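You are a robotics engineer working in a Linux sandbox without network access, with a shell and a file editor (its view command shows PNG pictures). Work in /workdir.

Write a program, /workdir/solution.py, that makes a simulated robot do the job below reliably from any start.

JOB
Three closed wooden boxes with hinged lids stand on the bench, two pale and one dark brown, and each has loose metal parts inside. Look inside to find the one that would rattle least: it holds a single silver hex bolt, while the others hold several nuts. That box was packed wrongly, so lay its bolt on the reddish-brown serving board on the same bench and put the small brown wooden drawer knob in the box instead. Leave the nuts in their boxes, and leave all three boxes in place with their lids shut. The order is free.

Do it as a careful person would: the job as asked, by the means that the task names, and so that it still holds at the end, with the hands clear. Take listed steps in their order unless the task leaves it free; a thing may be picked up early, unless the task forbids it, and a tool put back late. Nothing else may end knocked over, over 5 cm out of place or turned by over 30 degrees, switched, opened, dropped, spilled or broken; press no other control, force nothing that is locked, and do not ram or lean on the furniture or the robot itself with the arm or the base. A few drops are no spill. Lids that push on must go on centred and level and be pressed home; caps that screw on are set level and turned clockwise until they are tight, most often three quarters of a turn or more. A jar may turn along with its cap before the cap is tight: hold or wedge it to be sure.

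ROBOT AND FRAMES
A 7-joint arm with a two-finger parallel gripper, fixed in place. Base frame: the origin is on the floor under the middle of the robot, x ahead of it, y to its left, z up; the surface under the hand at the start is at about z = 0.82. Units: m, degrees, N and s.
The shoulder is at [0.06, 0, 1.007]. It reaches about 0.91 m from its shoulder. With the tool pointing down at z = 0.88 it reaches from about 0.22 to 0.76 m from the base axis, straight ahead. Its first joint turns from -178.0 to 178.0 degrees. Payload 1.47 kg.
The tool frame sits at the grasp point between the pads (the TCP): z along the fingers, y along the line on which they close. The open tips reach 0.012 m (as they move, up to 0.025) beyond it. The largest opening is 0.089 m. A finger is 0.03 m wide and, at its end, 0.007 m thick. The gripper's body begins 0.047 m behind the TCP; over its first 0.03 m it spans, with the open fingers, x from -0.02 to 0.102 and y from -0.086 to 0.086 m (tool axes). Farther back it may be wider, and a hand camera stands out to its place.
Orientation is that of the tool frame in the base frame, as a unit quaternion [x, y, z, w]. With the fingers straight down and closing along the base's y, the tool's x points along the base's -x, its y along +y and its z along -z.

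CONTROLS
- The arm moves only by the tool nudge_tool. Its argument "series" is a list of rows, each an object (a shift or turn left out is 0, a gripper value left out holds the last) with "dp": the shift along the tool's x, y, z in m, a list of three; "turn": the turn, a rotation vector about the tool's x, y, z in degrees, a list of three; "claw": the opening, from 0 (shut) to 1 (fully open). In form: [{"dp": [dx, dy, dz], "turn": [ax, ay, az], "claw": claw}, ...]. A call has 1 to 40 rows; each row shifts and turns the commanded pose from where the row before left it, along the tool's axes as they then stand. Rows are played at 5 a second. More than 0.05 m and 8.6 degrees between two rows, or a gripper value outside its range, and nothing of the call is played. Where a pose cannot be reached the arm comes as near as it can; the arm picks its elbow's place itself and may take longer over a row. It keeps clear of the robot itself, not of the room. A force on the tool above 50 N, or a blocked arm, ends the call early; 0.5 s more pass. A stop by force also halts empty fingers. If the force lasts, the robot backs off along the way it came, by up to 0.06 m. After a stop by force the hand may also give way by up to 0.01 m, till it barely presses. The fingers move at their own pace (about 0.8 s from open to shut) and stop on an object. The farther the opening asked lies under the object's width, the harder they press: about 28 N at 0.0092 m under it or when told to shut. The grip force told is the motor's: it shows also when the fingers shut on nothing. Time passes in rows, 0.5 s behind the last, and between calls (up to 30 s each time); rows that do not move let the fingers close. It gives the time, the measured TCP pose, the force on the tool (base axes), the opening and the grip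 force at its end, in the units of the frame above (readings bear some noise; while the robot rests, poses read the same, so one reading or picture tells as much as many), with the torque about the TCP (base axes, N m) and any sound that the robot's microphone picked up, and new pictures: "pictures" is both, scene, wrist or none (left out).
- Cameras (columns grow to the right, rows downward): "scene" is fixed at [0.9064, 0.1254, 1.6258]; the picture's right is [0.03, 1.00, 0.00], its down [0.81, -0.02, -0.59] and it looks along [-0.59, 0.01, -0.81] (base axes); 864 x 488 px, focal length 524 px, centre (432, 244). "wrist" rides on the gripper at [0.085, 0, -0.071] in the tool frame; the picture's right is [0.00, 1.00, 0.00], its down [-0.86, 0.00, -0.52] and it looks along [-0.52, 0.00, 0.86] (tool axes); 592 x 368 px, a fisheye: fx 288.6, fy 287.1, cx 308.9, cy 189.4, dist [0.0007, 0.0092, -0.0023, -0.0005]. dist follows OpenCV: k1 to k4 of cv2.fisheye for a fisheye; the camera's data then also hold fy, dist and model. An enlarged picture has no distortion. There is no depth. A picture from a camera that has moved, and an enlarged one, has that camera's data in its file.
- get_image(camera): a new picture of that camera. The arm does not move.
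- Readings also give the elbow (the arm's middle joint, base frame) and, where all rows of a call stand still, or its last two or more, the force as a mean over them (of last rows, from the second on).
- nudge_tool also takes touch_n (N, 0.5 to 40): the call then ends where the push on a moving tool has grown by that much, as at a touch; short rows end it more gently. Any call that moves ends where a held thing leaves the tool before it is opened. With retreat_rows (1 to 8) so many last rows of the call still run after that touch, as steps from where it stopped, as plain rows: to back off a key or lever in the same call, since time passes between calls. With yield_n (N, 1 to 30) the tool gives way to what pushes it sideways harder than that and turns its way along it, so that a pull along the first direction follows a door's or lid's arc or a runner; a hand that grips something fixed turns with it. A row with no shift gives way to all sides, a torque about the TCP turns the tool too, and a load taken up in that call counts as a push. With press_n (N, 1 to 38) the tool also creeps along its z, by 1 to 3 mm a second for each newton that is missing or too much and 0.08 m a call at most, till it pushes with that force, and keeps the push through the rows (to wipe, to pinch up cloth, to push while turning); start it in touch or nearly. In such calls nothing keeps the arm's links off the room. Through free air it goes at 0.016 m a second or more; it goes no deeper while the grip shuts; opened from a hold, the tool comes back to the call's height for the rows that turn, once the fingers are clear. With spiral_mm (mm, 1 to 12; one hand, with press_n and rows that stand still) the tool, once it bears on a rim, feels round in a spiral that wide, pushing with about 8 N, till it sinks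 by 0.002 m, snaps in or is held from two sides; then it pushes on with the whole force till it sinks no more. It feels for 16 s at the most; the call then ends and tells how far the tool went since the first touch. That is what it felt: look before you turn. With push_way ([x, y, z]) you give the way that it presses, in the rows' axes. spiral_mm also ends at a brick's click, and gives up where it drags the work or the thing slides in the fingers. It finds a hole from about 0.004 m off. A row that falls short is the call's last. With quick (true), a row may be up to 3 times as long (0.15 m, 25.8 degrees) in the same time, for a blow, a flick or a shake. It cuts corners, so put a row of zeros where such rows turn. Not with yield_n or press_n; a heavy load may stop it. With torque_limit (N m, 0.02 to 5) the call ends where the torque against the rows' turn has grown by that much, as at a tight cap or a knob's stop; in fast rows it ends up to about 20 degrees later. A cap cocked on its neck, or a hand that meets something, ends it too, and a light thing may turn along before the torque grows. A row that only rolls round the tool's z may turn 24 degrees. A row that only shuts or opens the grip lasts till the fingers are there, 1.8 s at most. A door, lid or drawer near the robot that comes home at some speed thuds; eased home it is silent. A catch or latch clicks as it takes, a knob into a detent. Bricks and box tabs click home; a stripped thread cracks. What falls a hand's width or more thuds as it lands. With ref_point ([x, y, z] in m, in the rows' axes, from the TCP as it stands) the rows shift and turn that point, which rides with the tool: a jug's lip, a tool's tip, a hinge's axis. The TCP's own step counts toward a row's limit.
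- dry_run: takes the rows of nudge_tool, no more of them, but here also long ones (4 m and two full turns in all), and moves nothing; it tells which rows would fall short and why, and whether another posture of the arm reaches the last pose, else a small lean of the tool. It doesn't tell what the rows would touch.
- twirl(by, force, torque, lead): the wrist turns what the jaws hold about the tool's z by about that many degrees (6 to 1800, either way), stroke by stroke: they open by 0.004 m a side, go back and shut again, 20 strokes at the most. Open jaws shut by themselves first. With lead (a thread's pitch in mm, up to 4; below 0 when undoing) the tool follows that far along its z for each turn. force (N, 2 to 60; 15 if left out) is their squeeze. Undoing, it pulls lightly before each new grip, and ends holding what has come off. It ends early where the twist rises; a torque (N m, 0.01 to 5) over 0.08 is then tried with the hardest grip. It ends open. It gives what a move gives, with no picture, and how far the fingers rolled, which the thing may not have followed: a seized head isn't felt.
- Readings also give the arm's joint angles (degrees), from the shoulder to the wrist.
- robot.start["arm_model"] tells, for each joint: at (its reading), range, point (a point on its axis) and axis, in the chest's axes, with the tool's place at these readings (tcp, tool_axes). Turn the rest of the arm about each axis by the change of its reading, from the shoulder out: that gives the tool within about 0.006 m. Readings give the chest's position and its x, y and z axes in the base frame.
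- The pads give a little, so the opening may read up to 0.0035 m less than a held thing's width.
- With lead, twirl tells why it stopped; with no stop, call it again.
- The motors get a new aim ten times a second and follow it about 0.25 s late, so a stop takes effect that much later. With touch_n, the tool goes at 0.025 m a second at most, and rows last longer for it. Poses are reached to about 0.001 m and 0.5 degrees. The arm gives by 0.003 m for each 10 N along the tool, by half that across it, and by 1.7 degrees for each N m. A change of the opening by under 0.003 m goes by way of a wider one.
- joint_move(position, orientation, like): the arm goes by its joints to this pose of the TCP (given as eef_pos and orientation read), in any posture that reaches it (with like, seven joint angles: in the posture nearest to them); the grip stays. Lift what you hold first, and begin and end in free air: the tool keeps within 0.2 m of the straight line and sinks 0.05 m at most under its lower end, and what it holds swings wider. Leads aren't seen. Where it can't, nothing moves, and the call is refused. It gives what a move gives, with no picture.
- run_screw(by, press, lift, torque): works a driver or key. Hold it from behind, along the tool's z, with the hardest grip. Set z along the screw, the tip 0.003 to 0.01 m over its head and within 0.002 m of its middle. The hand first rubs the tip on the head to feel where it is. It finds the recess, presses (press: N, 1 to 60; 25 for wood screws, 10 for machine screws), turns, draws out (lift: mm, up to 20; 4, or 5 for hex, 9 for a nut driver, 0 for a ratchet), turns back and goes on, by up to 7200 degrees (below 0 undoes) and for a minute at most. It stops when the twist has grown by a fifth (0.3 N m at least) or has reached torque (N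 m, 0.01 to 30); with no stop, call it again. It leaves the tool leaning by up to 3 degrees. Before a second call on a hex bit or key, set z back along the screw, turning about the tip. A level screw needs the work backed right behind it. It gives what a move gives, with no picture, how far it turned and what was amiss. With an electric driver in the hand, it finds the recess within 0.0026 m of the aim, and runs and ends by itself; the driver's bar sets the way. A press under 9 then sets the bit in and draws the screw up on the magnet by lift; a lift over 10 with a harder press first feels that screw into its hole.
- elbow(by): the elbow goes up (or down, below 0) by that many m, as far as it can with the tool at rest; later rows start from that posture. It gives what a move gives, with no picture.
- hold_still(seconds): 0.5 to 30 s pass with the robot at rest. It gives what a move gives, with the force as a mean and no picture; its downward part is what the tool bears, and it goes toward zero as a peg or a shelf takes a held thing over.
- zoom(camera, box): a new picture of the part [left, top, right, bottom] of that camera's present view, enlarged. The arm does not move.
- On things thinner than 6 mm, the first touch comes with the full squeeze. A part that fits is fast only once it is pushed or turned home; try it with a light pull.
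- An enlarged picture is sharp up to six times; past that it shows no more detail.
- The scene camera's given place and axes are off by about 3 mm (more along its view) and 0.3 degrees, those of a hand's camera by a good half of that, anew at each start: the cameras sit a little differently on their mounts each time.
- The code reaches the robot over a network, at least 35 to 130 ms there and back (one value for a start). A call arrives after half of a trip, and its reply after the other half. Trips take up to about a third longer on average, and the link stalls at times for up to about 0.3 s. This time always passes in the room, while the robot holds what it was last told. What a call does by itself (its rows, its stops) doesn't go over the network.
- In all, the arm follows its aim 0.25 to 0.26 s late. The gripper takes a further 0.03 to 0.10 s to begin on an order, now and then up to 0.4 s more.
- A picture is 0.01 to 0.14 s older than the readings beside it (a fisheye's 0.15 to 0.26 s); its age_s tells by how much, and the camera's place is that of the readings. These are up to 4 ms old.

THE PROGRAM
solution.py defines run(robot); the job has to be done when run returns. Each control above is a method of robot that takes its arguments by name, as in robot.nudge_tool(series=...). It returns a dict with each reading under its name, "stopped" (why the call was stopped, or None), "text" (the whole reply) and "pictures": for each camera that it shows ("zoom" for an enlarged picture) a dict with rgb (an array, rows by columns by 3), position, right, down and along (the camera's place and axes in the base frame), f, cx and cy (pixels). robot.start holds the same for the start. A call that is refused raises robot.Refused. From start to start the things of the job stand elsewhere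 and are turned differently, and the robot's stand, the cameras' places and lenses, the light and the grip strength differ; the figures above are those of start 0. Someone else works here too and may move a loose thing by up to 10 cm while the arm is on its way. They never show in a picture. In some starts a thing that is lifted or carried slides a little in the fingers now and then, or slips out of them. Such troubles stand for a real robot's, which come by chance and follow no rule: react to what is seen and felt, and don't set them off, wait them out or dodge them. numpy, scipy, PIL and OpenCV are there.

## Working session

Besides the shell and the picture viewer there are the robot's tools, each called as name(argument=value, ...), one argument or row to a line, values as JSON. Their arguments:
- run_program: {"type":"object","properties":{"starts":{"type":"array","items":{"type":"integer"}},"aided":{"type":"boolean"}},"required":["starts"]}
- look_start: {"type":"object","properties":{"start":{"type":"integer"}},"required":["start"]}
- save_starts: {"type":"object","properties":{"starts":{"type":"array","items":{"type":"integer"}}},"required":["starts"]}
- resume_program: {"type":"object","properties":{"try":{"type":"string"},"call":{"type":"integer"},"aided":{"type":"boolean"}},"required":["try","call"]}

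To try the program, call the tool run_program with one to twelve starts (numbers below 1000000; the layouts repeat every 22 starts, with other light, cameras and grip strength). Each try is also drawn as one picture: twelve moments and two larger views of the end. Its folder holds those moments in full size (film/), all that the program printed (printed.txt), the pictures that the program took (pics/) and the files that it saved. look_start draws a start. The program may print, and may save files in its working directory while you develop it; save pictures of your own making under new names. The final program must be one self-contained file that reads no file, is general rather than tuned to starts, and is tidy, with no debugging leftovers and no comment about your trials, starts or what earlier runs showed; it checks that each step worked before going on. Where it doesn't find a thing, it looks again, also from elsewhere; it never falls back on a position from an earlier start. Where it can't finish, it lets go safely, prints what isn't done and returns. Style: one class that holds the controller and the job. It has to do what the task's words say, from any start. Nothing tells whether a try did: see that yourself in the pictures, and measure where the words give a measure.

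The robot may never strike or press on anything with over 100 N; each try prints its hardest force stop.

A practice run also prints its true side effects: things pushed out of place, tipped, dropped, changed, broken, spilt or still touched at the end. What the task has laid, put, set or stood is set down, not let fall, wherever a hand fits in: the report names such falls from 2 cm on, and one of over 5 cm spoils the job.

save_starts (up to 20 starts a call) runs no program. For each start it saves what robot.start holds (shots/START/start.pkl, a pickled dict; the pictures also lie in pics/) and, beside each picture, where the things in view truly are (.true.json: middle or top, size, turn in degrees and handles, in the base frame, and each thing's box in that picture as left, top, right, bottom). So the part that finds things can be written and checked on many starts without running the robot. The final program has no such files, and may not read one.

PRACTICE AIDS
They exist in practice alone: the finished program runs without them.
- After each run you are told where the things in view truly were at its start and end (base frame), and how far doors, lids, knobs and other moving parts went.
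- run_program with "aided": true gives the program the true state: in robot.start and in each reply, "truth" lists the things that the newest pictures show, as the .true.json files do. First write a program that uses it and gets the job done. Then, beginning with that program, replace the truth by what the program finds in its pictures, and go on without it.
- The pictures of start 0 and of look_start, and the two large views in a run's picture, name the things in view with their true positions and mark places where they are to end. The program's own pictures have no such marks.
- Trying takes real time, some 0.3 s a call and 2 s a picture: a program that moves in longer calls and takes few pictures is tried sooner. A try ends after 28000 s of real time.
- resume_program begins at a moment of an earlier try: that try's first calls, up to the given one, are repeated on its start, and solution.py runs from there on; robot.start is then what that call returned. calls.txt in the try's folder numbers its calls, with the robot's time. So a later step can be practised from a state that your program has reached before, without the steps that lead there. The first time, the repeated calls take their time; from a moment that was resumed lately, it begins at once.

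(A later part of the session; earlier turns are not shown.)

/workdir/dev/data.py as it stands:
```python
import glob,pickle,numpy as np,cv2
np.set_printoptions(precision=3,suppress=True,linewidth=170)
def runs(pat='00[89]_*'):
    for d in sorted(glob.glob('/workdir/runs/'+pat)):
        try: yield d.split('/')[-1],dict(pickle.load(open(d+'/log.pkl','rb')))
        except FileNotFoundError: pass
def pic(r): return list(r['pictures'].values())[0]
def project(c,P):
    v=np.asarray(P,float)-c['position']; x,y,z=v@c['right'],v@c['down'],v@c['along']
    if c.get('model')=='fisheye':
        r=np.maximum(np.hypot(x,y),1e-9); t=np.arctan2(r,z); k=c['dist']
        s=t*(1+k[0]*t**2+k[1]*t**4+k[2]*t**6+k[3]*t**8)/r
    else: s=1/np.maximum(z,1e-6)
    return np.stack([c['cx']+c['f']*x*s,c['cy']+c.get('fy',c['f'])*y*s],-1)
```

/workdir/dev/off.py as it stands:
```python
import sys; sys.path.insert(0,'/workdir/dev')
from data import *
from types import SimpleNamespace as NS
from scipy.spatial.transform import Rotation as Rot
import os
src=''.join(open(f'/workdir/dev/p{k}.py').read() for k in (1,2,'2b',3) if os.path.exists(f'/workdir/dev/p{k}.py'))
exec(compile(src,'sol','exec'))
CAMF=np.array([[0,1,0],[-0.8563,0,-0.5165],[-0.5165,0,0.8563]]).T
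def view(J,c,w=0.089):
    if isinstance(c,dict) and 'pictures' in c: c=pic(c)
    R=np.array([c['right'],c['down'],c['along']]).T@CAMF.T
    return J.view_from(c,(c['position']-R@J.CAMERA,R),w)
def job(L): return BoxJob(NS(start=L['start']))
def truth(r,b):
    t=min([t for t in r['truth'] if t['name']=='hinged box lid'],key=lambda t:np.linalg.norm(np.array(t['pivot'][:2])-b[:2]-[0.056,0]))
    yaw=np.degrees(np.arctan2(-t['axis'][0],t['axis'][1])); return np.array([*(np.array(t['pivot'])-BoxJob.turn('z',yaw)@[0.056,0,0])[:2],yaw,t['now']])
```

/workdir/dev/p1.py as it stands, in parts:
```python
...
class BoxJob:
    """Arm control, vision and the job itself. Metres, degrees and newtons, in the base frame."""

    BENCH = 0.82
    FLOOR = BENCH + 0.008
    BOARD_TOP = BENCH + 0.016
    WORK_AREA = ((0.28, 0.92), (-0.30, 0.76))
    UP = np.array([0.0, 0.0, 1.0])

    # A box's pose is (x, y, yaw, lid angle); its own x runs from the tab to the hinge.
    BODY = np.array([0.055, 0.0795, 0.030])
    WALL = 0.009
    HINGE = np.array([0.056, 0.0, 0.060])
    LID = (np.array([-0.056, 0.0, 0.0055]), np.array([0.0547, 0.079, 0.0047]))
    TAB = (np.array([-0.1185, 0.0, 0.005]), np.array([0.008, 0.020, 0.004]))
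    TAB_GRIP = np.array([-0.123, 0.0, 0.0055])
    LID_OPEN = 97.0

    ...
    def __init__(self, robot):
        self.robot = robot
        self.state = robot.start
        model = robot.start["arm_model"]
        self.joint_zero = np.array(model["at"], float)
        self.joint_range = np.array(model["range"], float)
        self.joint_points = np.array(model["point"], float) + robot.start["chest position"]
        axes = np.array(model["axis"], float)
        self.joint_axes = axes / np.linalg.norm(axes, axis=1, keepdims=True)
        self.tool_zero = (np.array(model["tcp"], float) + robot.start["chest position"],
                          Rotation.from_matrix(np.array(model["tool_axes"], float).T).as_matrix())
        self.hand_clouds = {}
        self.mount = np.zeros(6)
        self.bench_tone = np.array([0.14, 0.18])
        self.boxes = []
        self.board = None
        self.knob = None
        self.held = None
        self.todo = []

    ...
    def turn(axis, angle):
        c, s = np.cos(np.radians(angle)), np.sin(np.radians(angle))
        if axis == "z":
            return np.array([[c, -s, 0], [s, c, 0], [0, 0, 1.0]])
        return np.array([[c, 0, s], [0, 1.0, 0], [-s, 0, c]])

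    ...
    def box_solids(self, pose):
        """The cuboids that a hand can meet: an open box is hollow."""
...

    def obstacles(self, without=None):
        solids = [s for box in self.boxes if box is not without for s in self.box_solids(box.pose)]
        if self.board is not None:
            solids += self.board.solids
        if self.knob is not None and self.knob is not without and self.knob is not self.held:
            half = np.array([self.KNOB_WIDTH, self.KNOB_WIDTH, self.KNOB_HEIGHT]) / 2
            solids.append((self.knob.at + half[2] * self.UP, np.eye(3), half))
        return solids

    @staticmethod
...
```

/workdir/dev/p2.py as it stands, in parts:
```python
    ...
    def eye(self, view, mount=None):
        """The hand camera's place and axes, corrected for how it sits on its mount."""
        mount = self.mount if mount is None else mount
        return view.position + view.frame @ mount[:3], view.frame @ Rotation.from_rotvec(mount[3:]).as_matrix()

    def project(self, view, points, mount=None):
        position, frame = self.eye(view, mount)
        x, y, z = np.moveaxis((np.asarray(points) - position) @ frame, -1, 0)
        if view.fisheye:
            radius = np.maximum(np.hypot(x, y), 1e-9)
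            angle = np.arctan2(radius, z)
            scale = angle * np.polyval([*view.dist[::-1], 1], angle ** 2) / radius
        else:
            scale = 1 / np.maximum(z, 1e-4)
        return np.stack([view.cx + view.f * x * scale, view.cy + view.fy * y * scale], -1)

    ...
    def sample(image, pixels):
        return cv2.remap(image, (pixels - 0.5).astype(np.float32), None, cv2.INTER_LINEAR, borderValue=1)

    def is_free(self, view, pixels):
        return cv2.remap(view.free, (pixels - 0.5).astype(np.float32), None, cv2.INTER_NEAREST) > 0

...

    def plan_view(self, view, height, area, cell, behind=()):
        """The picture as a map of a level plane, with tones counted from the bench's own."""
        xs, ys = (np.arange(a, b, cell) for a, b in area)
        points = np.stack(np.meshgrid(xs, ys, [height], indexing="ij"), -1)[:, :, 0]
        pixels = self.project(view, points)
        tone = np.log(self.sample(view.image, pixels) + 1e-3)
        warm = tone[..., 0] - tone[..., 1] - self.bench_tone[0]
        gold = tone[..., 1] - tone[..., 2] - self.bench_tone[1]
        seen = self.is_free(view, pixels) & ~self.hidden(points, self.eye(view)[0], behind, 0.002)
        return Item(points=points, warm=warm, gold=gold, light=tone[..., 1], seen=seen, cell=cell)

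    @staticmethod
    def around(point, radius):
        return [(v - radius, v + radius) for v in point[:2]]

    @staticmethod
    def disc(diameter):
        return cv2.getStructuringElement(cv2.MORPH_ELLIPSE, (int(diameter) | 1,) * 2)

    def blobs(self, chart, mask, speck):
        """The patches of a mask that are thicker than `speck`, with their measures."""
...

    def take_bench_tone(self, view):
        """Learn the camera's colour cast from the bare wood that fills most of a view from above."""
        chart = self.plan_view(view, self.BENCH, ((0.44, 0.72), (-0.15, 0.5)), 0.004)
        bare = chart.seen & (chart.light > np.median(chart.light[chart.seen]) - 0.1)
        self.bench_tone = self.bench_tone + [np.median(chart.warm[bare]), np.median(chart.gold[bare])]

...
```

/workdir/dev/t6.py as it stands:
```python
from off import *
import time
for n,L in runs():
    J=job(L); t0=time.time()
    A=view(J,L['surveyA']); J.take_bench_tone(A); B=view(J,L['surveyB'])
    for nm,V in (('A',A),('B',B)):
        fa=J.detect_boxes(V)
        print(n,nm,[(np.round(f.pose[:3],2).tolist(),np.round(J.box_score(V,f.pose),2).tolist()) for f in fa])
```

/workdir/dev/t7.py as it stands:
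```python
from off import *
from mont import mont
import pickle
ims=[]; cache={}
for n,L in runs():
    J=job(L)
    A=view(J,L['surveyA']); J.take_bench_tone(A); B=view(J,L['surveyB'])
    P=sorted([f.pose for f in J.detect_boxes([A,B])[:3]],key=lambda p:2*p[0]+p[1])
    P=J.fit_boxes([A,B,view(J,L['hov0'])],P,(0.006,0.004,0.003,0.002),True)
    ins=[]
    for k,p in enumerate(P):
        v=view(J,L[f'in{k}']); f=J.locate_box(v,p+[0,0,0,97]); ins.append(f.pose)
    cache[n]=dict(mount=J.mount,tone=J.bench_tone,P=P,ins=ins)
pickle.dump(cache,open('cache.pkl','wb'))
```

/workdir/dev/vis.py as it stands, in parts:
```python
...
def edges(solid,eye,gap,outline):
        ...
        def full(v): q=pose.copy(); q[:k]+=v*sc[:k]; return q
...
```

View /workdir/view/show.png

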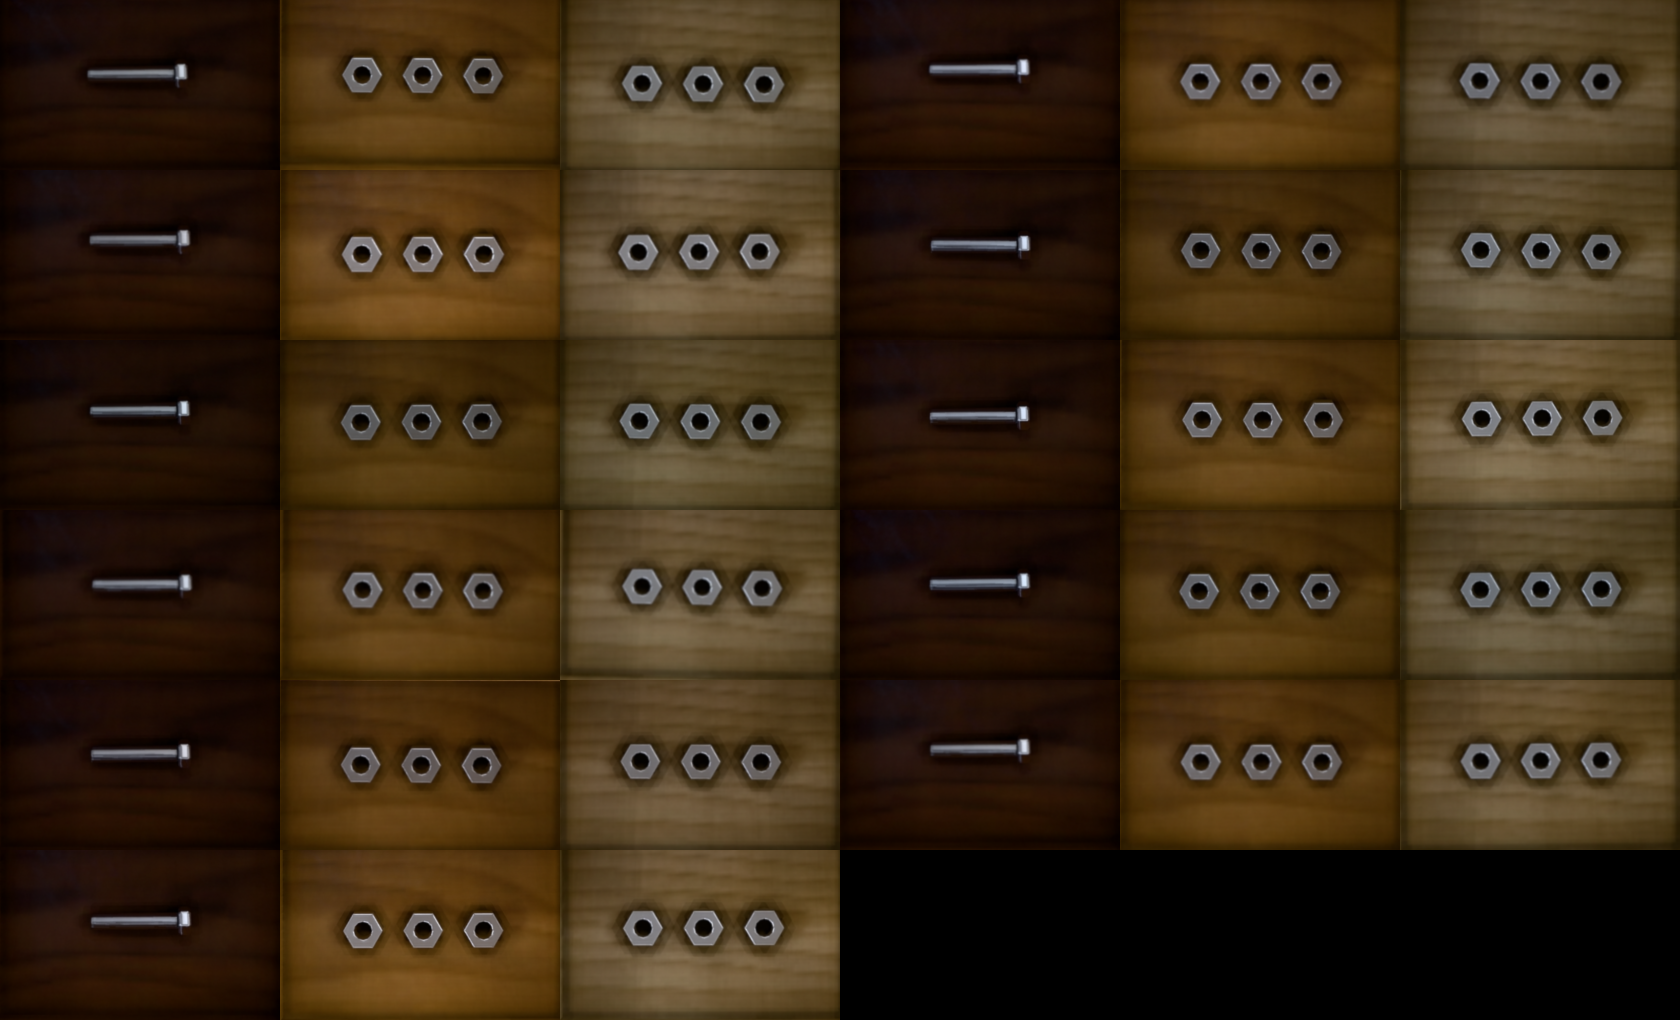

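```bash
cd /workdir/dev && export OMP_NUM_THREADS=1 OPENBLAS_NUM_THREADS=1 && python - <<'E'
s=open('p2.py').read()
s=s.replace("""        tone = np.log(self.sample(view.image, pixels) + 1e-3)
        warm = tone""","""        colour = self.sample(view.image, pixels) + 1e-3
        tone = np.log(colour)
        warm = tone""")
s=s.replace("return Item(points=points, warm=warm,","return Item(points=points, colour=colour, warm=warm,")
open('p2.py','w').write(s)
s=open('p1.py').read()
s=s.replace('''    def obstacles(self, without=None):
        solids = [s for box in self.boxes if box is not without for s in self.box_solids(box.pose)]
        if self.board is not None:
            solids += self.board.solids
        if self.knob is not None and self.knob is not without and self.knob is not self.held:
            half = np.array([self.KNOB_WIDTH, self.KNOB_WIDTH, self.KNOB_HEIGHT]) / 2
            solids.append((self.knob.at + half[2] * self.UP, np.eye(3), half))
        return solids
''','''    def all_boxes(self, without=None):
        return [solid for box in self.boxes if box is not without for solid in self.box_solids(box.pose)]

    def obstacles(self, without=None):
        solids = self.all_boxes(without) + ([] if self.board is None else self.board.solids)
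        if self.knob.at is not None and self.knob is not without and self.knob is not self.held:
            half = np.array([self.KNOB_WIDTH, self.KNOB_WIDTH, self.KNOB_HEIGHT]) / 2
            solids.append((self.knob.at + half[2] * self.UP, np.eye(3), half))
        return solids

    def lies_flat(self, points, level, margin):
        """Which points are over bench, board, lid or box floor at this level, with a margin to its edges."""
        flat = np.ones(points.shape[:-1], bool)
        for grow in (-margin, margin):
            height = np.full(flat.shape, self.BENCH)
            for centre, axes, half in self.obstacles(without=self.knob):
                if axes[2, 2] > 0.99:
                    over = (np.abs((points - centre)[..., :2] @ axes[:2, :2]) < half[:2] + grow).all(-1)
                    height[over] = np.maximum(height[over], centre[2] + half[2])
            flat &= np.abs(height - level) < 0.003
        return flat
''')
s=s.replace('''        self.knob = None
        self.held = None
''','''        self.bolt = Item(name="bolt", at=None, angle=0.0, radius=0.026, grip_height=0.005, tip_gap=0.001)
        self.knob = Item(name="knob", at=None, radius=0.019, grip_height=self.KNOB_BRIM, tip_gap=0.007)
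        self.held = None
''')
s=s.replace("    BOARD_TOP = BENCH + 0.016\n","    BOARD_TOP = BENCH + 0.016\n    LID_TOP = BENCH + 0.070\n")
open('p1.py','w').write(s)
E
cat > p2b.py <<'E'
    # ---------------------------------------------------------------- finding loose things

    @staticmethod
    def reddish(chart):
        return chart.seen & (chart.warm > 0.18) & (chart.warm > 0.6 * chart.gold)

    def detect_board(self, view):
        """The reddish board: the middle of its broad part, its cuboids, and whether all of that part was seen."""
        chart = self.plan_view(view, self.BOARD_TOP, self.WORK_AREA, 0.002, self.all_boxes())
        red = cv2.morphologyEx(self.reddish(chart).astype(np.uint8), cv2.MORPH_CLOSE, self.disc(9))
        bare = np.median(chart.light[chart.seen])
        blobs = [b for b in self.blobs(chart, red, 0.05) if b.warm > 0.22 and b.light > bare - 0.7 and b.length < 0.21]
        if not blobs:
            return None
        body = max(blobs, key=lambda blob: blob.area)
        middle, axes = np.array([*body.middle, self.BENCH + 0.008]), self.turn("z", body.angle)
        along, across = ((chart.points[red > 0] - middle) @ axes[:, :2]).T
        beyond = along[(np.abs(across) < 0.018) & (np.abs(np.abs(along) - 0.12) < 0.025)]
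        handle = middle + np.copysign(0.12, beyond.sum()) * axes[:, 0]
        return Item(at=np.array([*body.middle, self.BOARD_TOP]), angle=body.angle,
                    whole=0.14 < body.length < 0.19 and 0.11 < body.breadth < 0.135,
                    solids=[(middle, axes, np.array([0.085, 0.060, 0.008])),
                            (handle, axes, np.array([0.042, 0.018, 0.008]))])

    def detect_knob(self, view, level, area):
        """The best reddish, round patch of the knob's size that stands at this level, or None."""
        chart = self.plan_view(view, level + self.KNOB_BRIM, area, 0.001, self.all_boxes())
        slopes = [ndimage.gaussian_filter(tone, 1, order=(1, 0)) + 1j * ndimage.gaussian_filter(tone, 1, order=(0, 1))
                  for tone in (2 * chart.warm, chart.gold, 0.7 * chart.light)]
        grain = chart.seen * sum(s ** 2 for s in slopes) / (sum(np.abs(s) ** 2 for s in slopes) + 0.03 ** 2)
        spot = np.arange(-32, 33)[:, None] + 1j * np.arange(-32, 33)
        radius = np.abs(spot) * chart.cell / (self.KNOB_WIDTH / 2)

        def mean(image, weights, sign=1):
            return cv2.filter2D(image.astype(np.float32), -1, (sign * weights / weights.sum()).astype(np.float32))

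        ring, phase = np.abs(radius - 1) < 0.08, 2 * np.angle(spot)
        roundness = mean(grain.real, ring, np.cos(phase)) + mean(grain.imag, ring, np.sin(phase))
        red = self.reddish(chart)
        inside, outside = mean(red, radius < 0.9), mean(red, np.abs(radius - 1.45) < 0.25)
        score = roundness + (inside - outside if level == self.BENCH else 0.3)
        score *= (inside > 0.55) & self.lies_flat(chart.points, level, 0.010)
        best = np.unravel_index(score.argmax(), score.shape)
        if score[best] < 0.65:
            return None
        return Item(at=np.array([*chart.points[best][:2], level]), score=score[best])

    def detect_metal(self, view, level, area):
        """The grey patches on the wood at this level."""
        chart = self.plan_view(view, level + 0.005, area, 0.0005, self.all_boxes())
        red, blue = chart.colour[..., 0], chart.colour[..., 2]
        ratio = np.clip(200 * blue / red, 0, 255).astype(np.uint8)
        usable = chart.seen & self.lies_flat(chart.points, level, 0.001)
        if not usable.any():
            return []
        ratio[~usable] = np.median(ratio[usable])
        grey = usable & (blue - red * cv2.medianBlur(ratio, 101) / 200 > 20)
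        return self.blobs(chart, cv2.morphologyEx(grey.astype(np.uint8), cv2.MORPH_CLOSE, self.disc(5)), 0.0015)

    def detect_bolt(self, view, level, area):
        """The patch of metal at this level that is most like the bolt, long and slim, or None."""
        slim = [b for b in self.detect_metal(view, level, area)
                if abs(b.length - self.BOLT_LENGTH) < 0.009 and b.breadth < 0.018 and b.area < 0.0115 * b.length]
        if not slim:
            return None
        blob = min(slim, key=lambda b: abs(b.length - self.BOLT_LENGTH))
        axis = np.linalg.eigh(np.cov(blob.xy.T))[1][:, 1]
        along = (blob.xy - blob.centre) @ axis
        middle = blob.centre + axis * (along.min() + along.max()) / 2
        return Item(at=np.array([*middle, level]), angle=np.degrees(np.arctan2(axis[1], axis[0])),
                    score=-abs(blob.length - self.BOLT_LENGTH))

E
cat > t9.py <<'E'
from off import *
import pickle,time
C=pickle.load(open('cache.pkl','rb'))
for n,L in runs():
    J=job(L); c=C[n]; J.mount=c['mount']; J.bench_tone=c['tone']; J.boxes=[NS(pose=p) for p in c['P']]
    A=view(J,L['surveyA']); B=view(J,L['surveyB'])
    tr=L['surveyA']['truth']; K=[t for t in tr if 'knob' in t['name']][0]['centre']
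    out=n[4:]
    for V in (B,A):
        b=J.detect_board(V); out+=f' board {None if b is None else (np.round(b.at[:2],3).tolist(),round(b.angle),b.whole)}'
    J.board=b
    print(out); out='   '
    for tag in ('surveyA','surveyB','knob','zknobN','hov0'):
        V=view(J,L[tag]); t0=time.time()
        k=J.detect_knob(V,J.BENCH,J.WORK_AREA)
        out+=f' {tag} {None if k is None else (np.round((k.at-K)[:2]*1000).tolist(),round(float(k.score),2))}'
    out+=f' {time.time()-t0:.2f}s other {[ (lambda k: k and round(float(k.score),2))(J.detect_knob(A,l,J.WORK_AREA)) for l in (J.BOARD_TOP,J.LID_TOP)]}'
    print(out); out='   '
    for k,p in enumerate(c['ins']):
        J.boxes[k].pose=p
        for tag in (('in','zin') if k==0 else ('zin',)):
            V=view(J,L[f'{tag}{k}'])
            m=J.detect_metal(V,J.FLOOR,J.around(p,0.08)); out+=f" {[(round(b.length*1000),round(b.breadth*1000),round(b.area/b.length*1000)) for b in m]}"
            b=J.detect_bolt(V,J.FLOOR,J.around(p,0.08))
            if b: 
                T=[t for t in L[f'in{k}']['truth'] if 'bolt' in t['name']][0]
                out+=f" BOLT {np.round((b.at-T['centre'])*1000,1)} {(b.angle-T['yaw']+90)%180-90:.0f}"
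        J.boxes[k].pose=c['P'][k]
    print(out)
E
time python t9.py
```

```text
start1 board ([0.551, 0.1], 165, True) board ([0.555, 0.097], 165, True)
    surveyA ([0.0, 0.0], 1.73) surveyB ([-5.0, 1.0], 1.43) knob ([-1.0, 1.0], 1.74) zknobN ([0.0, -1.0], 1.72) hov0 ([3.0, 0.0], 1.06) 2.21s other [0.77, None]
    [(52, 12, 8)] BOLT [-2.5 -1.4 -5. ] -0 [(51, 12, 5)] BOLT [-2.7 -2.4 -5. ] -1 [(20, 18, 14), (20, 18, 14), (20, 18, 14)] [(20, 18, 14), (20, 18, 14), (20, 18, 14)]
start2 board ([0.461, 0.082], 17, True) board ([0.469, 0.101], 157, True)
    surveyA ([-4.0, 3.0], 1.6) surveyB ([-51.0, 709.0], 1.12) knob ([0.0, 0.0], 1.78) zknobN ([0.0, 0.0], 1.77) hov0 ([-112.0, 648.0], 1.14) 4.41s other [0.65, None]
    [(53, 13, 9)] BOLT [-1.1 -0.5 -5. ] -1 [(50, 12, 6)] BOLT [-1.1 -0.2 -5. ] -2 [(20, 18, 14), (21, 18, 14), (20, 18, 14)] [(20, 18, 14), (20, 18, 13), (20, 18, 14)]
start4 board ([0.597, 0.06], 99, False) board ([0.646, 0.058], 3, True)
    surveyA ([4.0, -2.0], 1.34) surveyB ([-134.0, 478.0], 1.08) knob ([0.0, 0.0], 1.72) zknobN ([0.0, 0.0], 1.71) hov0 ([-121.0, 422.0], 1.23) 3.57s other [0.73, None]
    [(53, 13, 9)] BOLT [-0.6 -0.4 -5. ] 0 [(50, 12, 6)] BOLT [-0.4 -0.2 -5. ] -1 [(21, 19, 14), (21, 19, 14), (21, 18, 14)] [(20, 18, 14), (20, 18, 13), (20, 18, 13)]
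start10 board ([0.589, 0.028], 165, True) board ([0.602, 0.02], 165, True)
    surveyA ([-1.0, 0.0], 1.75) surveyB ([-7.0, 4.0], 1.41) knob ([-1.0, 0.0], 1.76) zknobN ([-1.0, 0.0], 1.73) hov0 ([28.0, 477.0], 1.02) 8.05s other [0.72, None]
    [(52, 12, 9)] BOLT [ 0.3  0.8 -5. ] -1 [(50, 12, 6)] BOLT [ 0.5  1.1 -5. ] -1 [(20, 18, 14), (20, 18, 14), (20, 18, 13)] [(20, 18, 13), (20, 18, 13), (20, 18, 13)]
start18 board ([0.606, 0.122], 98, False) board ([0.624, 0.125], 98, True)
    surveyA ([-1.0, 1.0], 1.67) surveyB ([-2.0, 1.0], 1.52) knob ([0.0, 1.0], 1.68) zknobN ([0.0, 0.0], 1.67) hov0 ([7.0, 1.0], 1.48) 2.49s other [0.74, None]
    [(52, 12, 8)] BOLT [ 0.3 -0.5 -5. ] 1 [(51, 10, 6)] BOLT [ 0.2 -0.2 -5. ] 0 [(20, 18, 13), (20, 18, 14), (20, 18, 14)] [(20, 18, 14), (20, 18, 13), (20, 18, 13)]
start25 board ([0.583, 0.087], 170, True) board ([0.602, 0.082], 170, True)
    surveyA ([-1.0, 0.0], 1.78) surveyB ([-3.0, 0.0], 1.58) knob ([-1.0, 0.0], 1.75) zknobN ([0.0, 0.0], 1.74) hov0 ([36.0, 395.0], 1.11) 4.72s other [0.73, 0.65]
    [(52, 14, 9)] BOLT [-0.5  0.  -5. ] -0 [(50, 9, 5)] BOLT [-0.6  0.  -5. ] -1 [(20, 18, 14), (20, 18, 14), (20, 18, 14)] [(20, 18, 13), (20, 18, 13), (20, 17, 13)]
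start27 board ([0.519, 0.051], 178, False) board ([0.525, 0.048], 0, True)
    surveyA ([0.0, 1.0], 1.81) surveyB ([2.0, 0.0], 1.47) knob ([-1.0, 1.0], 1.76) zknobN ([0.0, 0.0], 1.73) hov0 ([55.0, 408.0], 1.2) 2.38s other [0.75, None]
    [(52, 12, 9)] BOLT [ 0.2  1.1 -5. ] -0 [(50, 11, 6)] BOLT [-0.   1.3 -5. ] -1 [(20, 18, 14), (21, 19, 14), (21, 18, 14)] [(20, 18, 14), (20, 18, 14), (20, 18, 14)]
start33 board ([0.624, 0.073], 101, False) board ([0.687, 0.074], 167, True)
    surveyA ([1.0, 0.0], 1.72) surveyB ([-6.0, 1.0], 1.39) knob ([0.0, 0.0], 1.75) zknobN ([0.0, 0.0], 1.76) hov0 ([3.0, 423.0], 1.13) 3.02s other [0.75, 0.65]
    [(52, 14, 9)] BOLT [ 0.1 -0.2 -5. ] 0 [(50, 12, 6)] BOLT [ 0.2 -0.2 -5. ] 0 [(20, 18, 14), (20, 18, 14), (21, 18, 14)] [(20, 18, 14), (20, 18, 13), (20, 18, 13)]
start35 board ([0.498, 0.116], 14, False) board ([0.495, 0.112], 14, True)
    surveyA ([0.0, 1.0], 1.77) surveyB ([-4.0, 3.0], 1.51) knob ([0.0, 1.0], 1.76) zknobN ([0.0, 0.0], 1.76) hov0 ([0.0, 1.0], 1.11) 2.14s other [0.72, None]
    [(52, 12, 8)] BOLT [ 0.5  0.7 -5. ] 1 [(50, 12, 6)] BOLT [ 0.7  1.5 -5. ] -0 [(20, 18, 14), (20, 18, 14), (20, 19, 14)] [(20, 18, 14), (20, 18, 13), (20, 18, 13)]
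start41 board ([0.505, 0.038], 7, False) board ([0.539, 0.037], 98, False)
    surveyA ([-2.0, 2.0], 1.59) surveyB ([-311.0, -108.0], 1.14) knob ([-1.0, 0.0], 1.79) zknobN ([-1.0, 0.0], 1.79) hov0 ([-72.0, 523.0], 1.19) 2.02s other [None, None]
    [(54, 11, 9)] BOLT [ 1.5 -0.6 -5. ] 1 [(50, 12, 6)] BOLT [ 1.4 -0.1 -5. ] -0 [(21, 18, 14), (20, 18, 14), (20, 18, 14)] [(20, 18, 14), (20, 18, 13), (20, 18, 14)]
start9 board None board ([0.713, 0.049], 180, True)
    surveyA ([1.0, 0.0], 1.62) surveyB ([-10.0, 1.0], 1.34) knob ([1.0, 0.0], 1.73) zknobN ([0.0, 0.0], 1.72) hov0 ([8.0, 1.0], 1.15) 3.32s other [0.72, 0.69]
    [(52, 14, 8)] BOLT [-0. -0. -5.] 0 [(50, 12, 6)] BOLT [ 0.1  0.9 -5. ] -0 [(20, 18, 14), (20, 17, 13), (21, 17, 13)] [(20, 18, 13), (20, 18, 13), (20, 18, 13)]
real	6m50.441s
user	3m12.235s
sys	3m30.106s
```

```bash
cd /workdir/dev
cat > env.sh <<'E'
export OMP_NUM_THREADS=1 OPENBLAS_NUM_THREADS=1 MALLOC_MMAP_THRESHOLD_=1000000000 MALLOC_TRIM_THRESHOLD_=1000000000 MALLOC_TOP_PAD_=100000000
E
. ./env.sh; python - <<'E'
s=open('p2.py').read()
i=s.index("    def plan_view("); j=s.index("    @staticmethod\n    def around")
s=s[:i]+'''    def plan_view(self, view, height, area, cell, behind=()):
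        """The picture as a map of a level plane, with tones counted from the bench's own."""
        xs, ys = (np.arange(a, b, cell) for a, b in area)
        points = np.stack(np.meshgrid(xs, ys, [height], indexing="ij"), -1)[:, :, 0].astype(np.float32)
        pixels = self.project(view, points)
        colour = self.sample(view.image, pixels) + 1e-3
        tone = np.log(colour)
        warm = tone[..., 0] - tone[..., 1] - float(self.bench_tone[0])
        gold = tone[..., 1] - tone[..., 2] - float(self.bench_tone[1])
        seen, eye = self.is_free(view, pixels).astype(np.uint8), self.eye(view)[0]
        for centre, axes, half in behind:
            corners = centre + (self.CORNERS * (half + [0.0015, 0.0015, 0])) @ axes.T
            if corners[:, 2].max() > height:
                depth = eye[2] - np.clip(corners[:, 2:], height, eye[2] - 0.02)
                shadow = eye[:2] + (corners[:, :2] - eye[:2]) * (eye[2] - height) / depth
                cells = np.round((shadow - [xs[0], ys[0]]) / cell)[:, ::-1].astype(np.int32)
                cv2.fillConvexPoly(seen, cv2.convexHull(cells), 0)
        return Item(points=points, colour=colour, warm=warm, gold=gold, light=tone[..., 1], seen=seen > 0, cell=cell)

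'''+s[j:]
s=s.replace('''        x, y, z = np.moveaxis((np.asarray(points) - position) @ frame, -1, 0)
''','''        x, y, z = np.moveaxis((points - position.astype(points.dtype)) @ frame.astype(points.dtype), -1, 0)
''')
s=s.replace('''            scale = angle * np.polyval([*view.dist[::-1], 1], angle ** 2) / radius
''','''            scale = angle * np.polyval(np.array([*view.dist[::-1], 1], points.dtype), angle ** 2) / radius
''')
i=s.index("    def take_bench_tone("); j=s.index("    @staticmethod\n    def brass")
s=s[:i]+'''    def bare(self, chart):
        """Where the map shows the bench's own wood."""
        lit = chart.light > np.percentile(chart.light[chart.seen], 85) - 0.55
        return chart.seen & lit & (np.abs(chart.warm) < 0.09) & (np.abs(chart.gold) < 0.15)

    def study_bench(self, view):
        """Learn the camera's colour cast from the wood that fills most of a view from above, then the bench's bounds."""
        chart = self.plan_view(view, self.BENCH, ((0.44, 0.72), (-0.15, 0.5)), 0.004)
        pale = chart.seen & (chart.light > np.median(chart.light[chart.seen]) - 0.1)
        self.bench_tone = self.bench_tone + [np.median(chart.warm[pale]), np.median(chart.gold[pale])]
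        chart = self.plan_view(view, self.BENCH, self.WORK_AREA, 0.004)
        patches = [blob.xy for blob in self.blobs(chart, self.bare(chart), 0.03) if blob.area > 0.02]
        if patches:
            self.bench_area = np.percentile(np.vstack(patches), (0.2, 99.8), axis=0).T

'''+s[j:]
open('p2.py','w').write(s)
s=open('p1.py').read()
s=s.replace("    UP = np.array([0.0, 0.0, 1.0])\n","    UP = np.array([0.0, 0.0, 1.0])\n    CORNERS = np.array(list(itertools.product((-1, 1), repeat=3)))\n")
s=s.replace("        self.boxes = []\n","        self.bench_area = np.array(self.WORK_AREA)\n        self.boxes = []\n")
s=s.replace('''        flat = np.ones(points.shape[:-1], bool)
''','''        flat = ((points[..., :2] > self.bench_area[:, 0] - 0.02)
                & (points[..., :2] < self.bench_area[:, 1] + 0.02)).all(-1) | (level > self.BENCH)
''')
open('p1.py','w').write(s)
s=open('p2b.py').read()
i=s.index("    def detect_knob("); j=s.index("    def detect_bolt")
s=s[:i]+'''    def detect_knob(self, view, level, area):
        """The best reddish, round patch of the knob's size that stands at this level, or None."""
        chart = self.plan_view(view, level + self.KNOB_BRIM, area, 0.001, self.all_boxes())
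        tones = (2 * chart.warm, chart.gold, 0.7 * chart.light)
        slopes = [ndimage.gaussian_filter(tone, 1, order=(1, 0)) + 1j * ndimage.gaussian_filter(tone, 1, order=(0, 1))
                  for tone in tones]
        grain = chart.seen * sum(s ** 2 for s in slopes) / (sum(np.abs(s) ** 2 for s in slopes) + 0.03 ** 2)
        spot = np.arange(-32, 33)[:, None] + 1j * np.arange(-32, 33)
        radius, phase = np.abs(spot) * chart.cell / (self.KNOB_WIDTH / 2), 2 * np.angle(spot)
        face, rim, round_it = radius < 0.9, np.abs(radius - 1) < 0.08, np.abs(radius - 1.45) < 0.25

        def mean(image, zone, sign=1):
            return cv2.filter2D(image.astype(np.float32), -1, (sign * zone / zone.sum()).astype(np.float32))

        roundness = mean(grain.real, rim, np.cos(phase)) + mean(grain.imag, rim, np.sin(phase))
        visible = mean(chart.seen, round_it) + 1e-3
        contrast = np.sqrt(sum((mean(t, face) - mean(t * chart.seen, round_it) / visible) ** 2 for t in tones))
        score = (roundness + np.minimum(contrast / 0.6, 0.8)) * (mean(self.reddish(chart), face) > 0.6)
        points, score = chart.points[score > 0.75], score[score > 0.75]
        score *= self.lies_flat(points, level, 0.019 if level == self.BOARD_TOP else 0.010)
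        if not score.any():
            return None
        return Item(at=np.array([*points[score.argmax(), :2], level]), score=score.max())

    def detect_metal(self, view, level, area):
        """The grey patches on the wood at this level."""
        cell = 0.001 if view.fisheye else 0.0005
        chart = self.plan_view(view, level + 0.005, area, cell, self.all_boxes())
        if not chart.seen.any():
            return []
        red, blue = chart.colour[..., 0], chart.colour[..., 2]
        ratio = np.clip(200 * blue / red, 0, 255).astype(np.uint8)
        ratio[~chart.seen] = np.median(ratio[chart.seen])
        grey = chart.seen & (blue - red * cv2.medianBlur(ratio, int(0.05 / cell) | 1) / 200 > 20)
        grey = cv2.morphologyEx(grey.astype(np.uint8), cv2.MORPH_CLOSE, self.disc(0.0025 / cell))
        return [b for b in self.blobs(chart, grey, 0.0015) if self.lies_flat(np.array([[*b.centre, level]]), level, 0.002)]

'''+s[j:]
s=s.replace("chart = self.plan_view(view, self.BOARD_TOP, self.WORK_AREA, 0.002, self.all_boxes())","chart = self.plan_view(view, self.BOARD_TOP, self.bench_area + [-0.06, 0.06], 0.002, self.all_boxes())")
open('p2b.py','w').write(s)
E
sed -i 's/take_bench_tone/study_bench/' t5.py t6.py t7.py
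python - <<'E'
s=open('/workdir/dev/t9.py').read()
s=s.replace("J.bench_tone=c['tone']; ","").replace("B=view(J,L['surveyB'])","B=view(J,L['surveyB']); J.study_bench(A)")
s=s.replace("out=n[4:]","out=n[4:]+str(J.bench_area.ravel())").replace("J.WORK_AREA","J.bench_area")
s=s[:s.index("    for k,p in enumerate(c['ins'])")]
open('/workdir/dev/t10.py','w').write(s)
E
time python t10.py
```

```text
start1[ 0.336  0.824 -0.298  0.752] board ([0.551, 0.1], 165, True) board ([0.555, 0.097], 165, True)
    surveyA ([0.0, -0.0], 1.56) surveyB ([3.0, -2.0], 1.39) knob ([-1.0, 1.0], 1.59) zknobN ([0.0, -1.0], 1.57) hov0 ([6.0, -1.0], 1.3) 0.93s other [0.84, 1.13]
start2[ 0.32   0.904 -0.3    0.7  ] board ([0.461, 0.082], 17, True) board ([0.469, 0.101], 157, True)
    surveyA ([-5.0, 4.0], 1.48) surveyB ([-103.0, 81.0], 1.13) knob ([0.0, -0.0], 1.64) zknobN ([0.0, -1.0], 1.63) hov0 ([-316.0, 59.0], 1.09) 0.88s other [0.86, 0.96]
start4[ 0.332  0.864 -0.3    0.7  ] board ([0.597, 0.06], 99, False) board ([0.646, 0.058], 3, True)
    surveyA ([5.0, -2.0], 1.42) surveyB ([2.0, -2.0], 1.17) knob ([0.0, -1.0], 1.58) zknobN ([0.0, -0.0], 1.56) hov0 ([-118.0, 418.0], 1.06) 0.77s other [1.02, 1.12]
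start10[ 0.356  0.82  -0.3    0.648] board ([0.589, 0.028], 165, True) board ([0.602, 0.02], 165, True)
    surveyA ([-0.0, -0.0], 1.59) surveyB ([-8.0, 5.0], 1.42) knob ([-1.0, -0.0], 1.59) zknobN ([-0.0, -0.0], 1.57) hov0 ([3.0, -1.0], 1.15) 0.75s other [0.88, 1.11]
start18[ 0.324  0.888 -0.3    0.7  ] board ([0.606, 0.122], 98, False) board ([0.624, 0.125], 98, True)
    surveyA ([-2.0, 2.0], 1.52) surveyB ([1.0, 1.0], 1.38) knob ([-0.0, 1.0], 1.6) zknobN ([-0.0, -0.0], 1.6) hov0 ([7.0, 1.0], 1.31) 0.76s other [1.02, 1.12]
start25[ 0.32   0.892 -0.3    0.696] board ([0.583, 0.087], 170, True) board ([0.602, 0.082], 170, True)
    surveyA ([-1.0, -0.0], 1.61) surveyB ([2.0, -3.0], 1.46) knob ([-1.0, -0.0], 1.59) zknobN ([0.0, -0.0], 1.59) hov0 ([8.0, -1.0], 1.18) 0.79s other [1.09, 1.15]
start27[ 0.324  0.9   -0.3    0.7  ] board ([0.519, 0.051], 178, False) board ([0.525, 0.048], 0, True)
    surveyA ([0.0, 1.0], 1.63) surveyB ([2.0, -0.0], 1.43) knob ([-1.0, 1.0], 1.59) zknobN ([0.0, -0.0], 1.6) hov0 ([-31.0, -592.0], 1.12) 0.99s other [0.85, 1.11]
start33[ 0.364  0.828 -0.3    0.7  ] board ([0.625, 0.073], 101, False) board ([0.687, 0.074], 167, True)
    surveyA ([1.0, -0.0], 1.56) surveyB ([-8.0, 1.0], 1.39) knob ([-0.0, -0.0], 1.59) zknobN ([-0.0, -0.0], 1.6) hov0 ([-14.0, -146.0], 1.21) 0.62s other [0.95, 1.15]
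start35[ 0.324  0.892 -0.3    0.748] board ([0.498, 0.116], 14, False) board ([0.495, 0.112], 14, True)
    surveyA ([-0.0, 1.0], 1.59) surveyB ([-4.0, 3.0], 1.45) knob ([-0.0, 1.0], 1.6) zknobN ([-0.0, -0.0], 1.61) hov0 ([1.0, -0.0], 1.3) 0.82s other [0.84, 1.13]
start41[ 0.336  0.828 -0.3    0.648] board ([0.504, 0.037], 8, False) board ([0.539, 0.037], 98, False)
    surveyA ([-2.0, 2.0], 1.46) surveyB ([-310.0, -98.0], 1.17) knob ([-1.0, -0.0], 1.64) zknobN ([-1.0, -0.0], 1.64) hov0 ([-4.0, 1.0], 1.23) 0.75s other [0.98, 1.1]
start9[ 0.368  0.864 -0.296  0.7  ] board None board ([0.713, 0.049], 180, True)
    surveyA ([1.0, 0.0], 1.48) surveyB ([-11.0, 1.0], 1.32) knob ([1.0, 0.0], 1.57) zknobN ([1.0, 0.0], 1.58) hov0 ([8.0, 0.0], 1.27) 0.97s other [0.93, 1.12]
real	1m9.894s
user	1m4.265s
sys	0m1.118s
```

```bash
cd /workdir/dev && . ./env.sh; python - <<'E'
s=open('p2b.py').read()
i=s.index("        spot = np.arange(-32, 33)"); j=s.index("        points, score = chart.points[score")
s=s[:i]+'''        spot = np.arange(-32, 33)[:, None] + 1j * np.arange(-32, 33)
        radius, angle = np.abs(spot) * chart.cell / (self.KNOB_WIDTH / 2), np.angle(spot)
        face, rim, beside = radius < 0.9, np.abs(radius - 1) < 0.08, np.abs(radius - 1.45) < 0.25

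        def mean(image, zone, sign=1):
            return cv2.filter2D(image.astype(np.float32), -1, (sign * zone / zone.sum()).astype(np.float32))

        roundness = mean(grain.real, rim, np.cos(2 * angle)) + mean(grain.imag, rim, np.sin(2 * angle))
        own, contrast = [mean(tone, face) for tone in tones], 0.5
        for side in np.arange(4) * np.pi / 2:
            zone = beside & (np.cos(angle - side) > 0.7)
            visible = np.maximum(mean(chart.seen, zone), 0.01)
            step = np.sqrt(sum((a - mean(tone * chart.seen, zone) / visible) ** 2 for a, tone in zip(own, tones)))
            contrast = np.minimum(contrast, np.where(visible > 0.3, step, 1))
        score = (roundness + 1.6 * contrast) * (mean(self.reddish(chart), face) > 0.6)
'''+s[j:]
open('p2b.py','w').write(s)
E
time python t10.py | grep -v board
```

```text
    surveyA ([0.0, -0.0], 1.56) surveyB ([-6.0, 1.0], 1.38) knob ([-1.0, 1.0], 1.59) zknobN ([0.0, -1.0], 1.57) hov0 ([6.0, -1.0], 1.3) 1.67s other [None, None]
    surveyA ([-5.0, 4.0], 1.48) surveyB ([-14.0, 12.0], 1.12) knob ([0.0, -0.0], 1.64) zknobN ([0.0, -1.0], 1.63) hov0 ([-110.0, 649.0], 0.81) 1.58s other [None, None]
    surveyA ([-7.0, -3.0], 1.28) surveyB ([-4.0, 1.0], 1.08) knob ([0.0, -1.0], 1.58) zknobN ([0.0, -0.0], 1.56) hov0 ([-243.0, -184.0], 0.96) 1.76s other [None, None]
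    surveyA ([-0.0, -0.0], 1.59) surveyB ([-8.0, 5.0], 1.42) knob ([-1.0, -0.0], 1.59) zknobN ([-0.0, -0.0], 1.57) hov0 ([3.0, -1.0], 1.15) 1.49s other [None, None]
    surveyA ([-2.0, 2.0], 1.52) surveyB ([1.0, 1.0], 1.38) knob ([-0.0, 1.0], 1.6) zknobN ([-0.0, -0.0], 1.6) hov0 ([-0.0, -0.0], 1.07) 1.72s other [None, None]
    surveyA ([-1.0, -0.0], 1.61) surveyB ([2.0, -3.0], 1.46) knob ([-1.0, -0.0], 1.59) zknobN ([0.0, -0.0], 1.59) hov0 ([8.0, -1.0], 1.18) 1.78s other [None, None]
    surveyA ([0.0, 1.0], 1.63) surveyB ([2.0, -0.0], 1.43) knob ([-1.0, 1.0], 1.59) zknobN ([0.0, -0.0], 1.6) hov0 ([-22.0, -591.0], 0.89) 2.30s other [None, None]
    surveyA ([1.0, -0.0], 1.56) surveyB ([-8.0, 1.0], 1.39) knob ([-0.0, -0.0], 1.59) zknobN ([-0.0, -0.0], 1.6) hov0 ([-14.0, -146.0], 1.21) 1.50s other [None, None]
    surveyA ([-0.0, 1.0], 1.59) surveyB ([-4.0, 3.0], 1.45) knob ([-0.0, 1.0], 1.6) zknobN ([-0.0, -0.0], 1.61) hov0 ([1.0, -0.0], 1.3) 1.66s other [None, None]
    surveyA ([-2.0, 2.0], 1.46) surveyB ([-310.0, -110.0], 0.76) knob ([-1.0, -0.0], 1.64) zknobN ([-1.0, -0.0], 1.64) hov0 ([-8.0, 2.0], 1.13) 1.60s other [None, None]
    surveyA ([1.0, 0.0], 1.48) surveyB ([-11.0, 1.0], 1.32) knob ([1.0, 0.0], 1.57) zknobN ([1.0, 0.0], 1.58) hov0 ([10.0, 0.0], 1.3) 2.07s other [None, None]
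real	2m13.419s
user	2m8.197s
sys	0m0.862s
```

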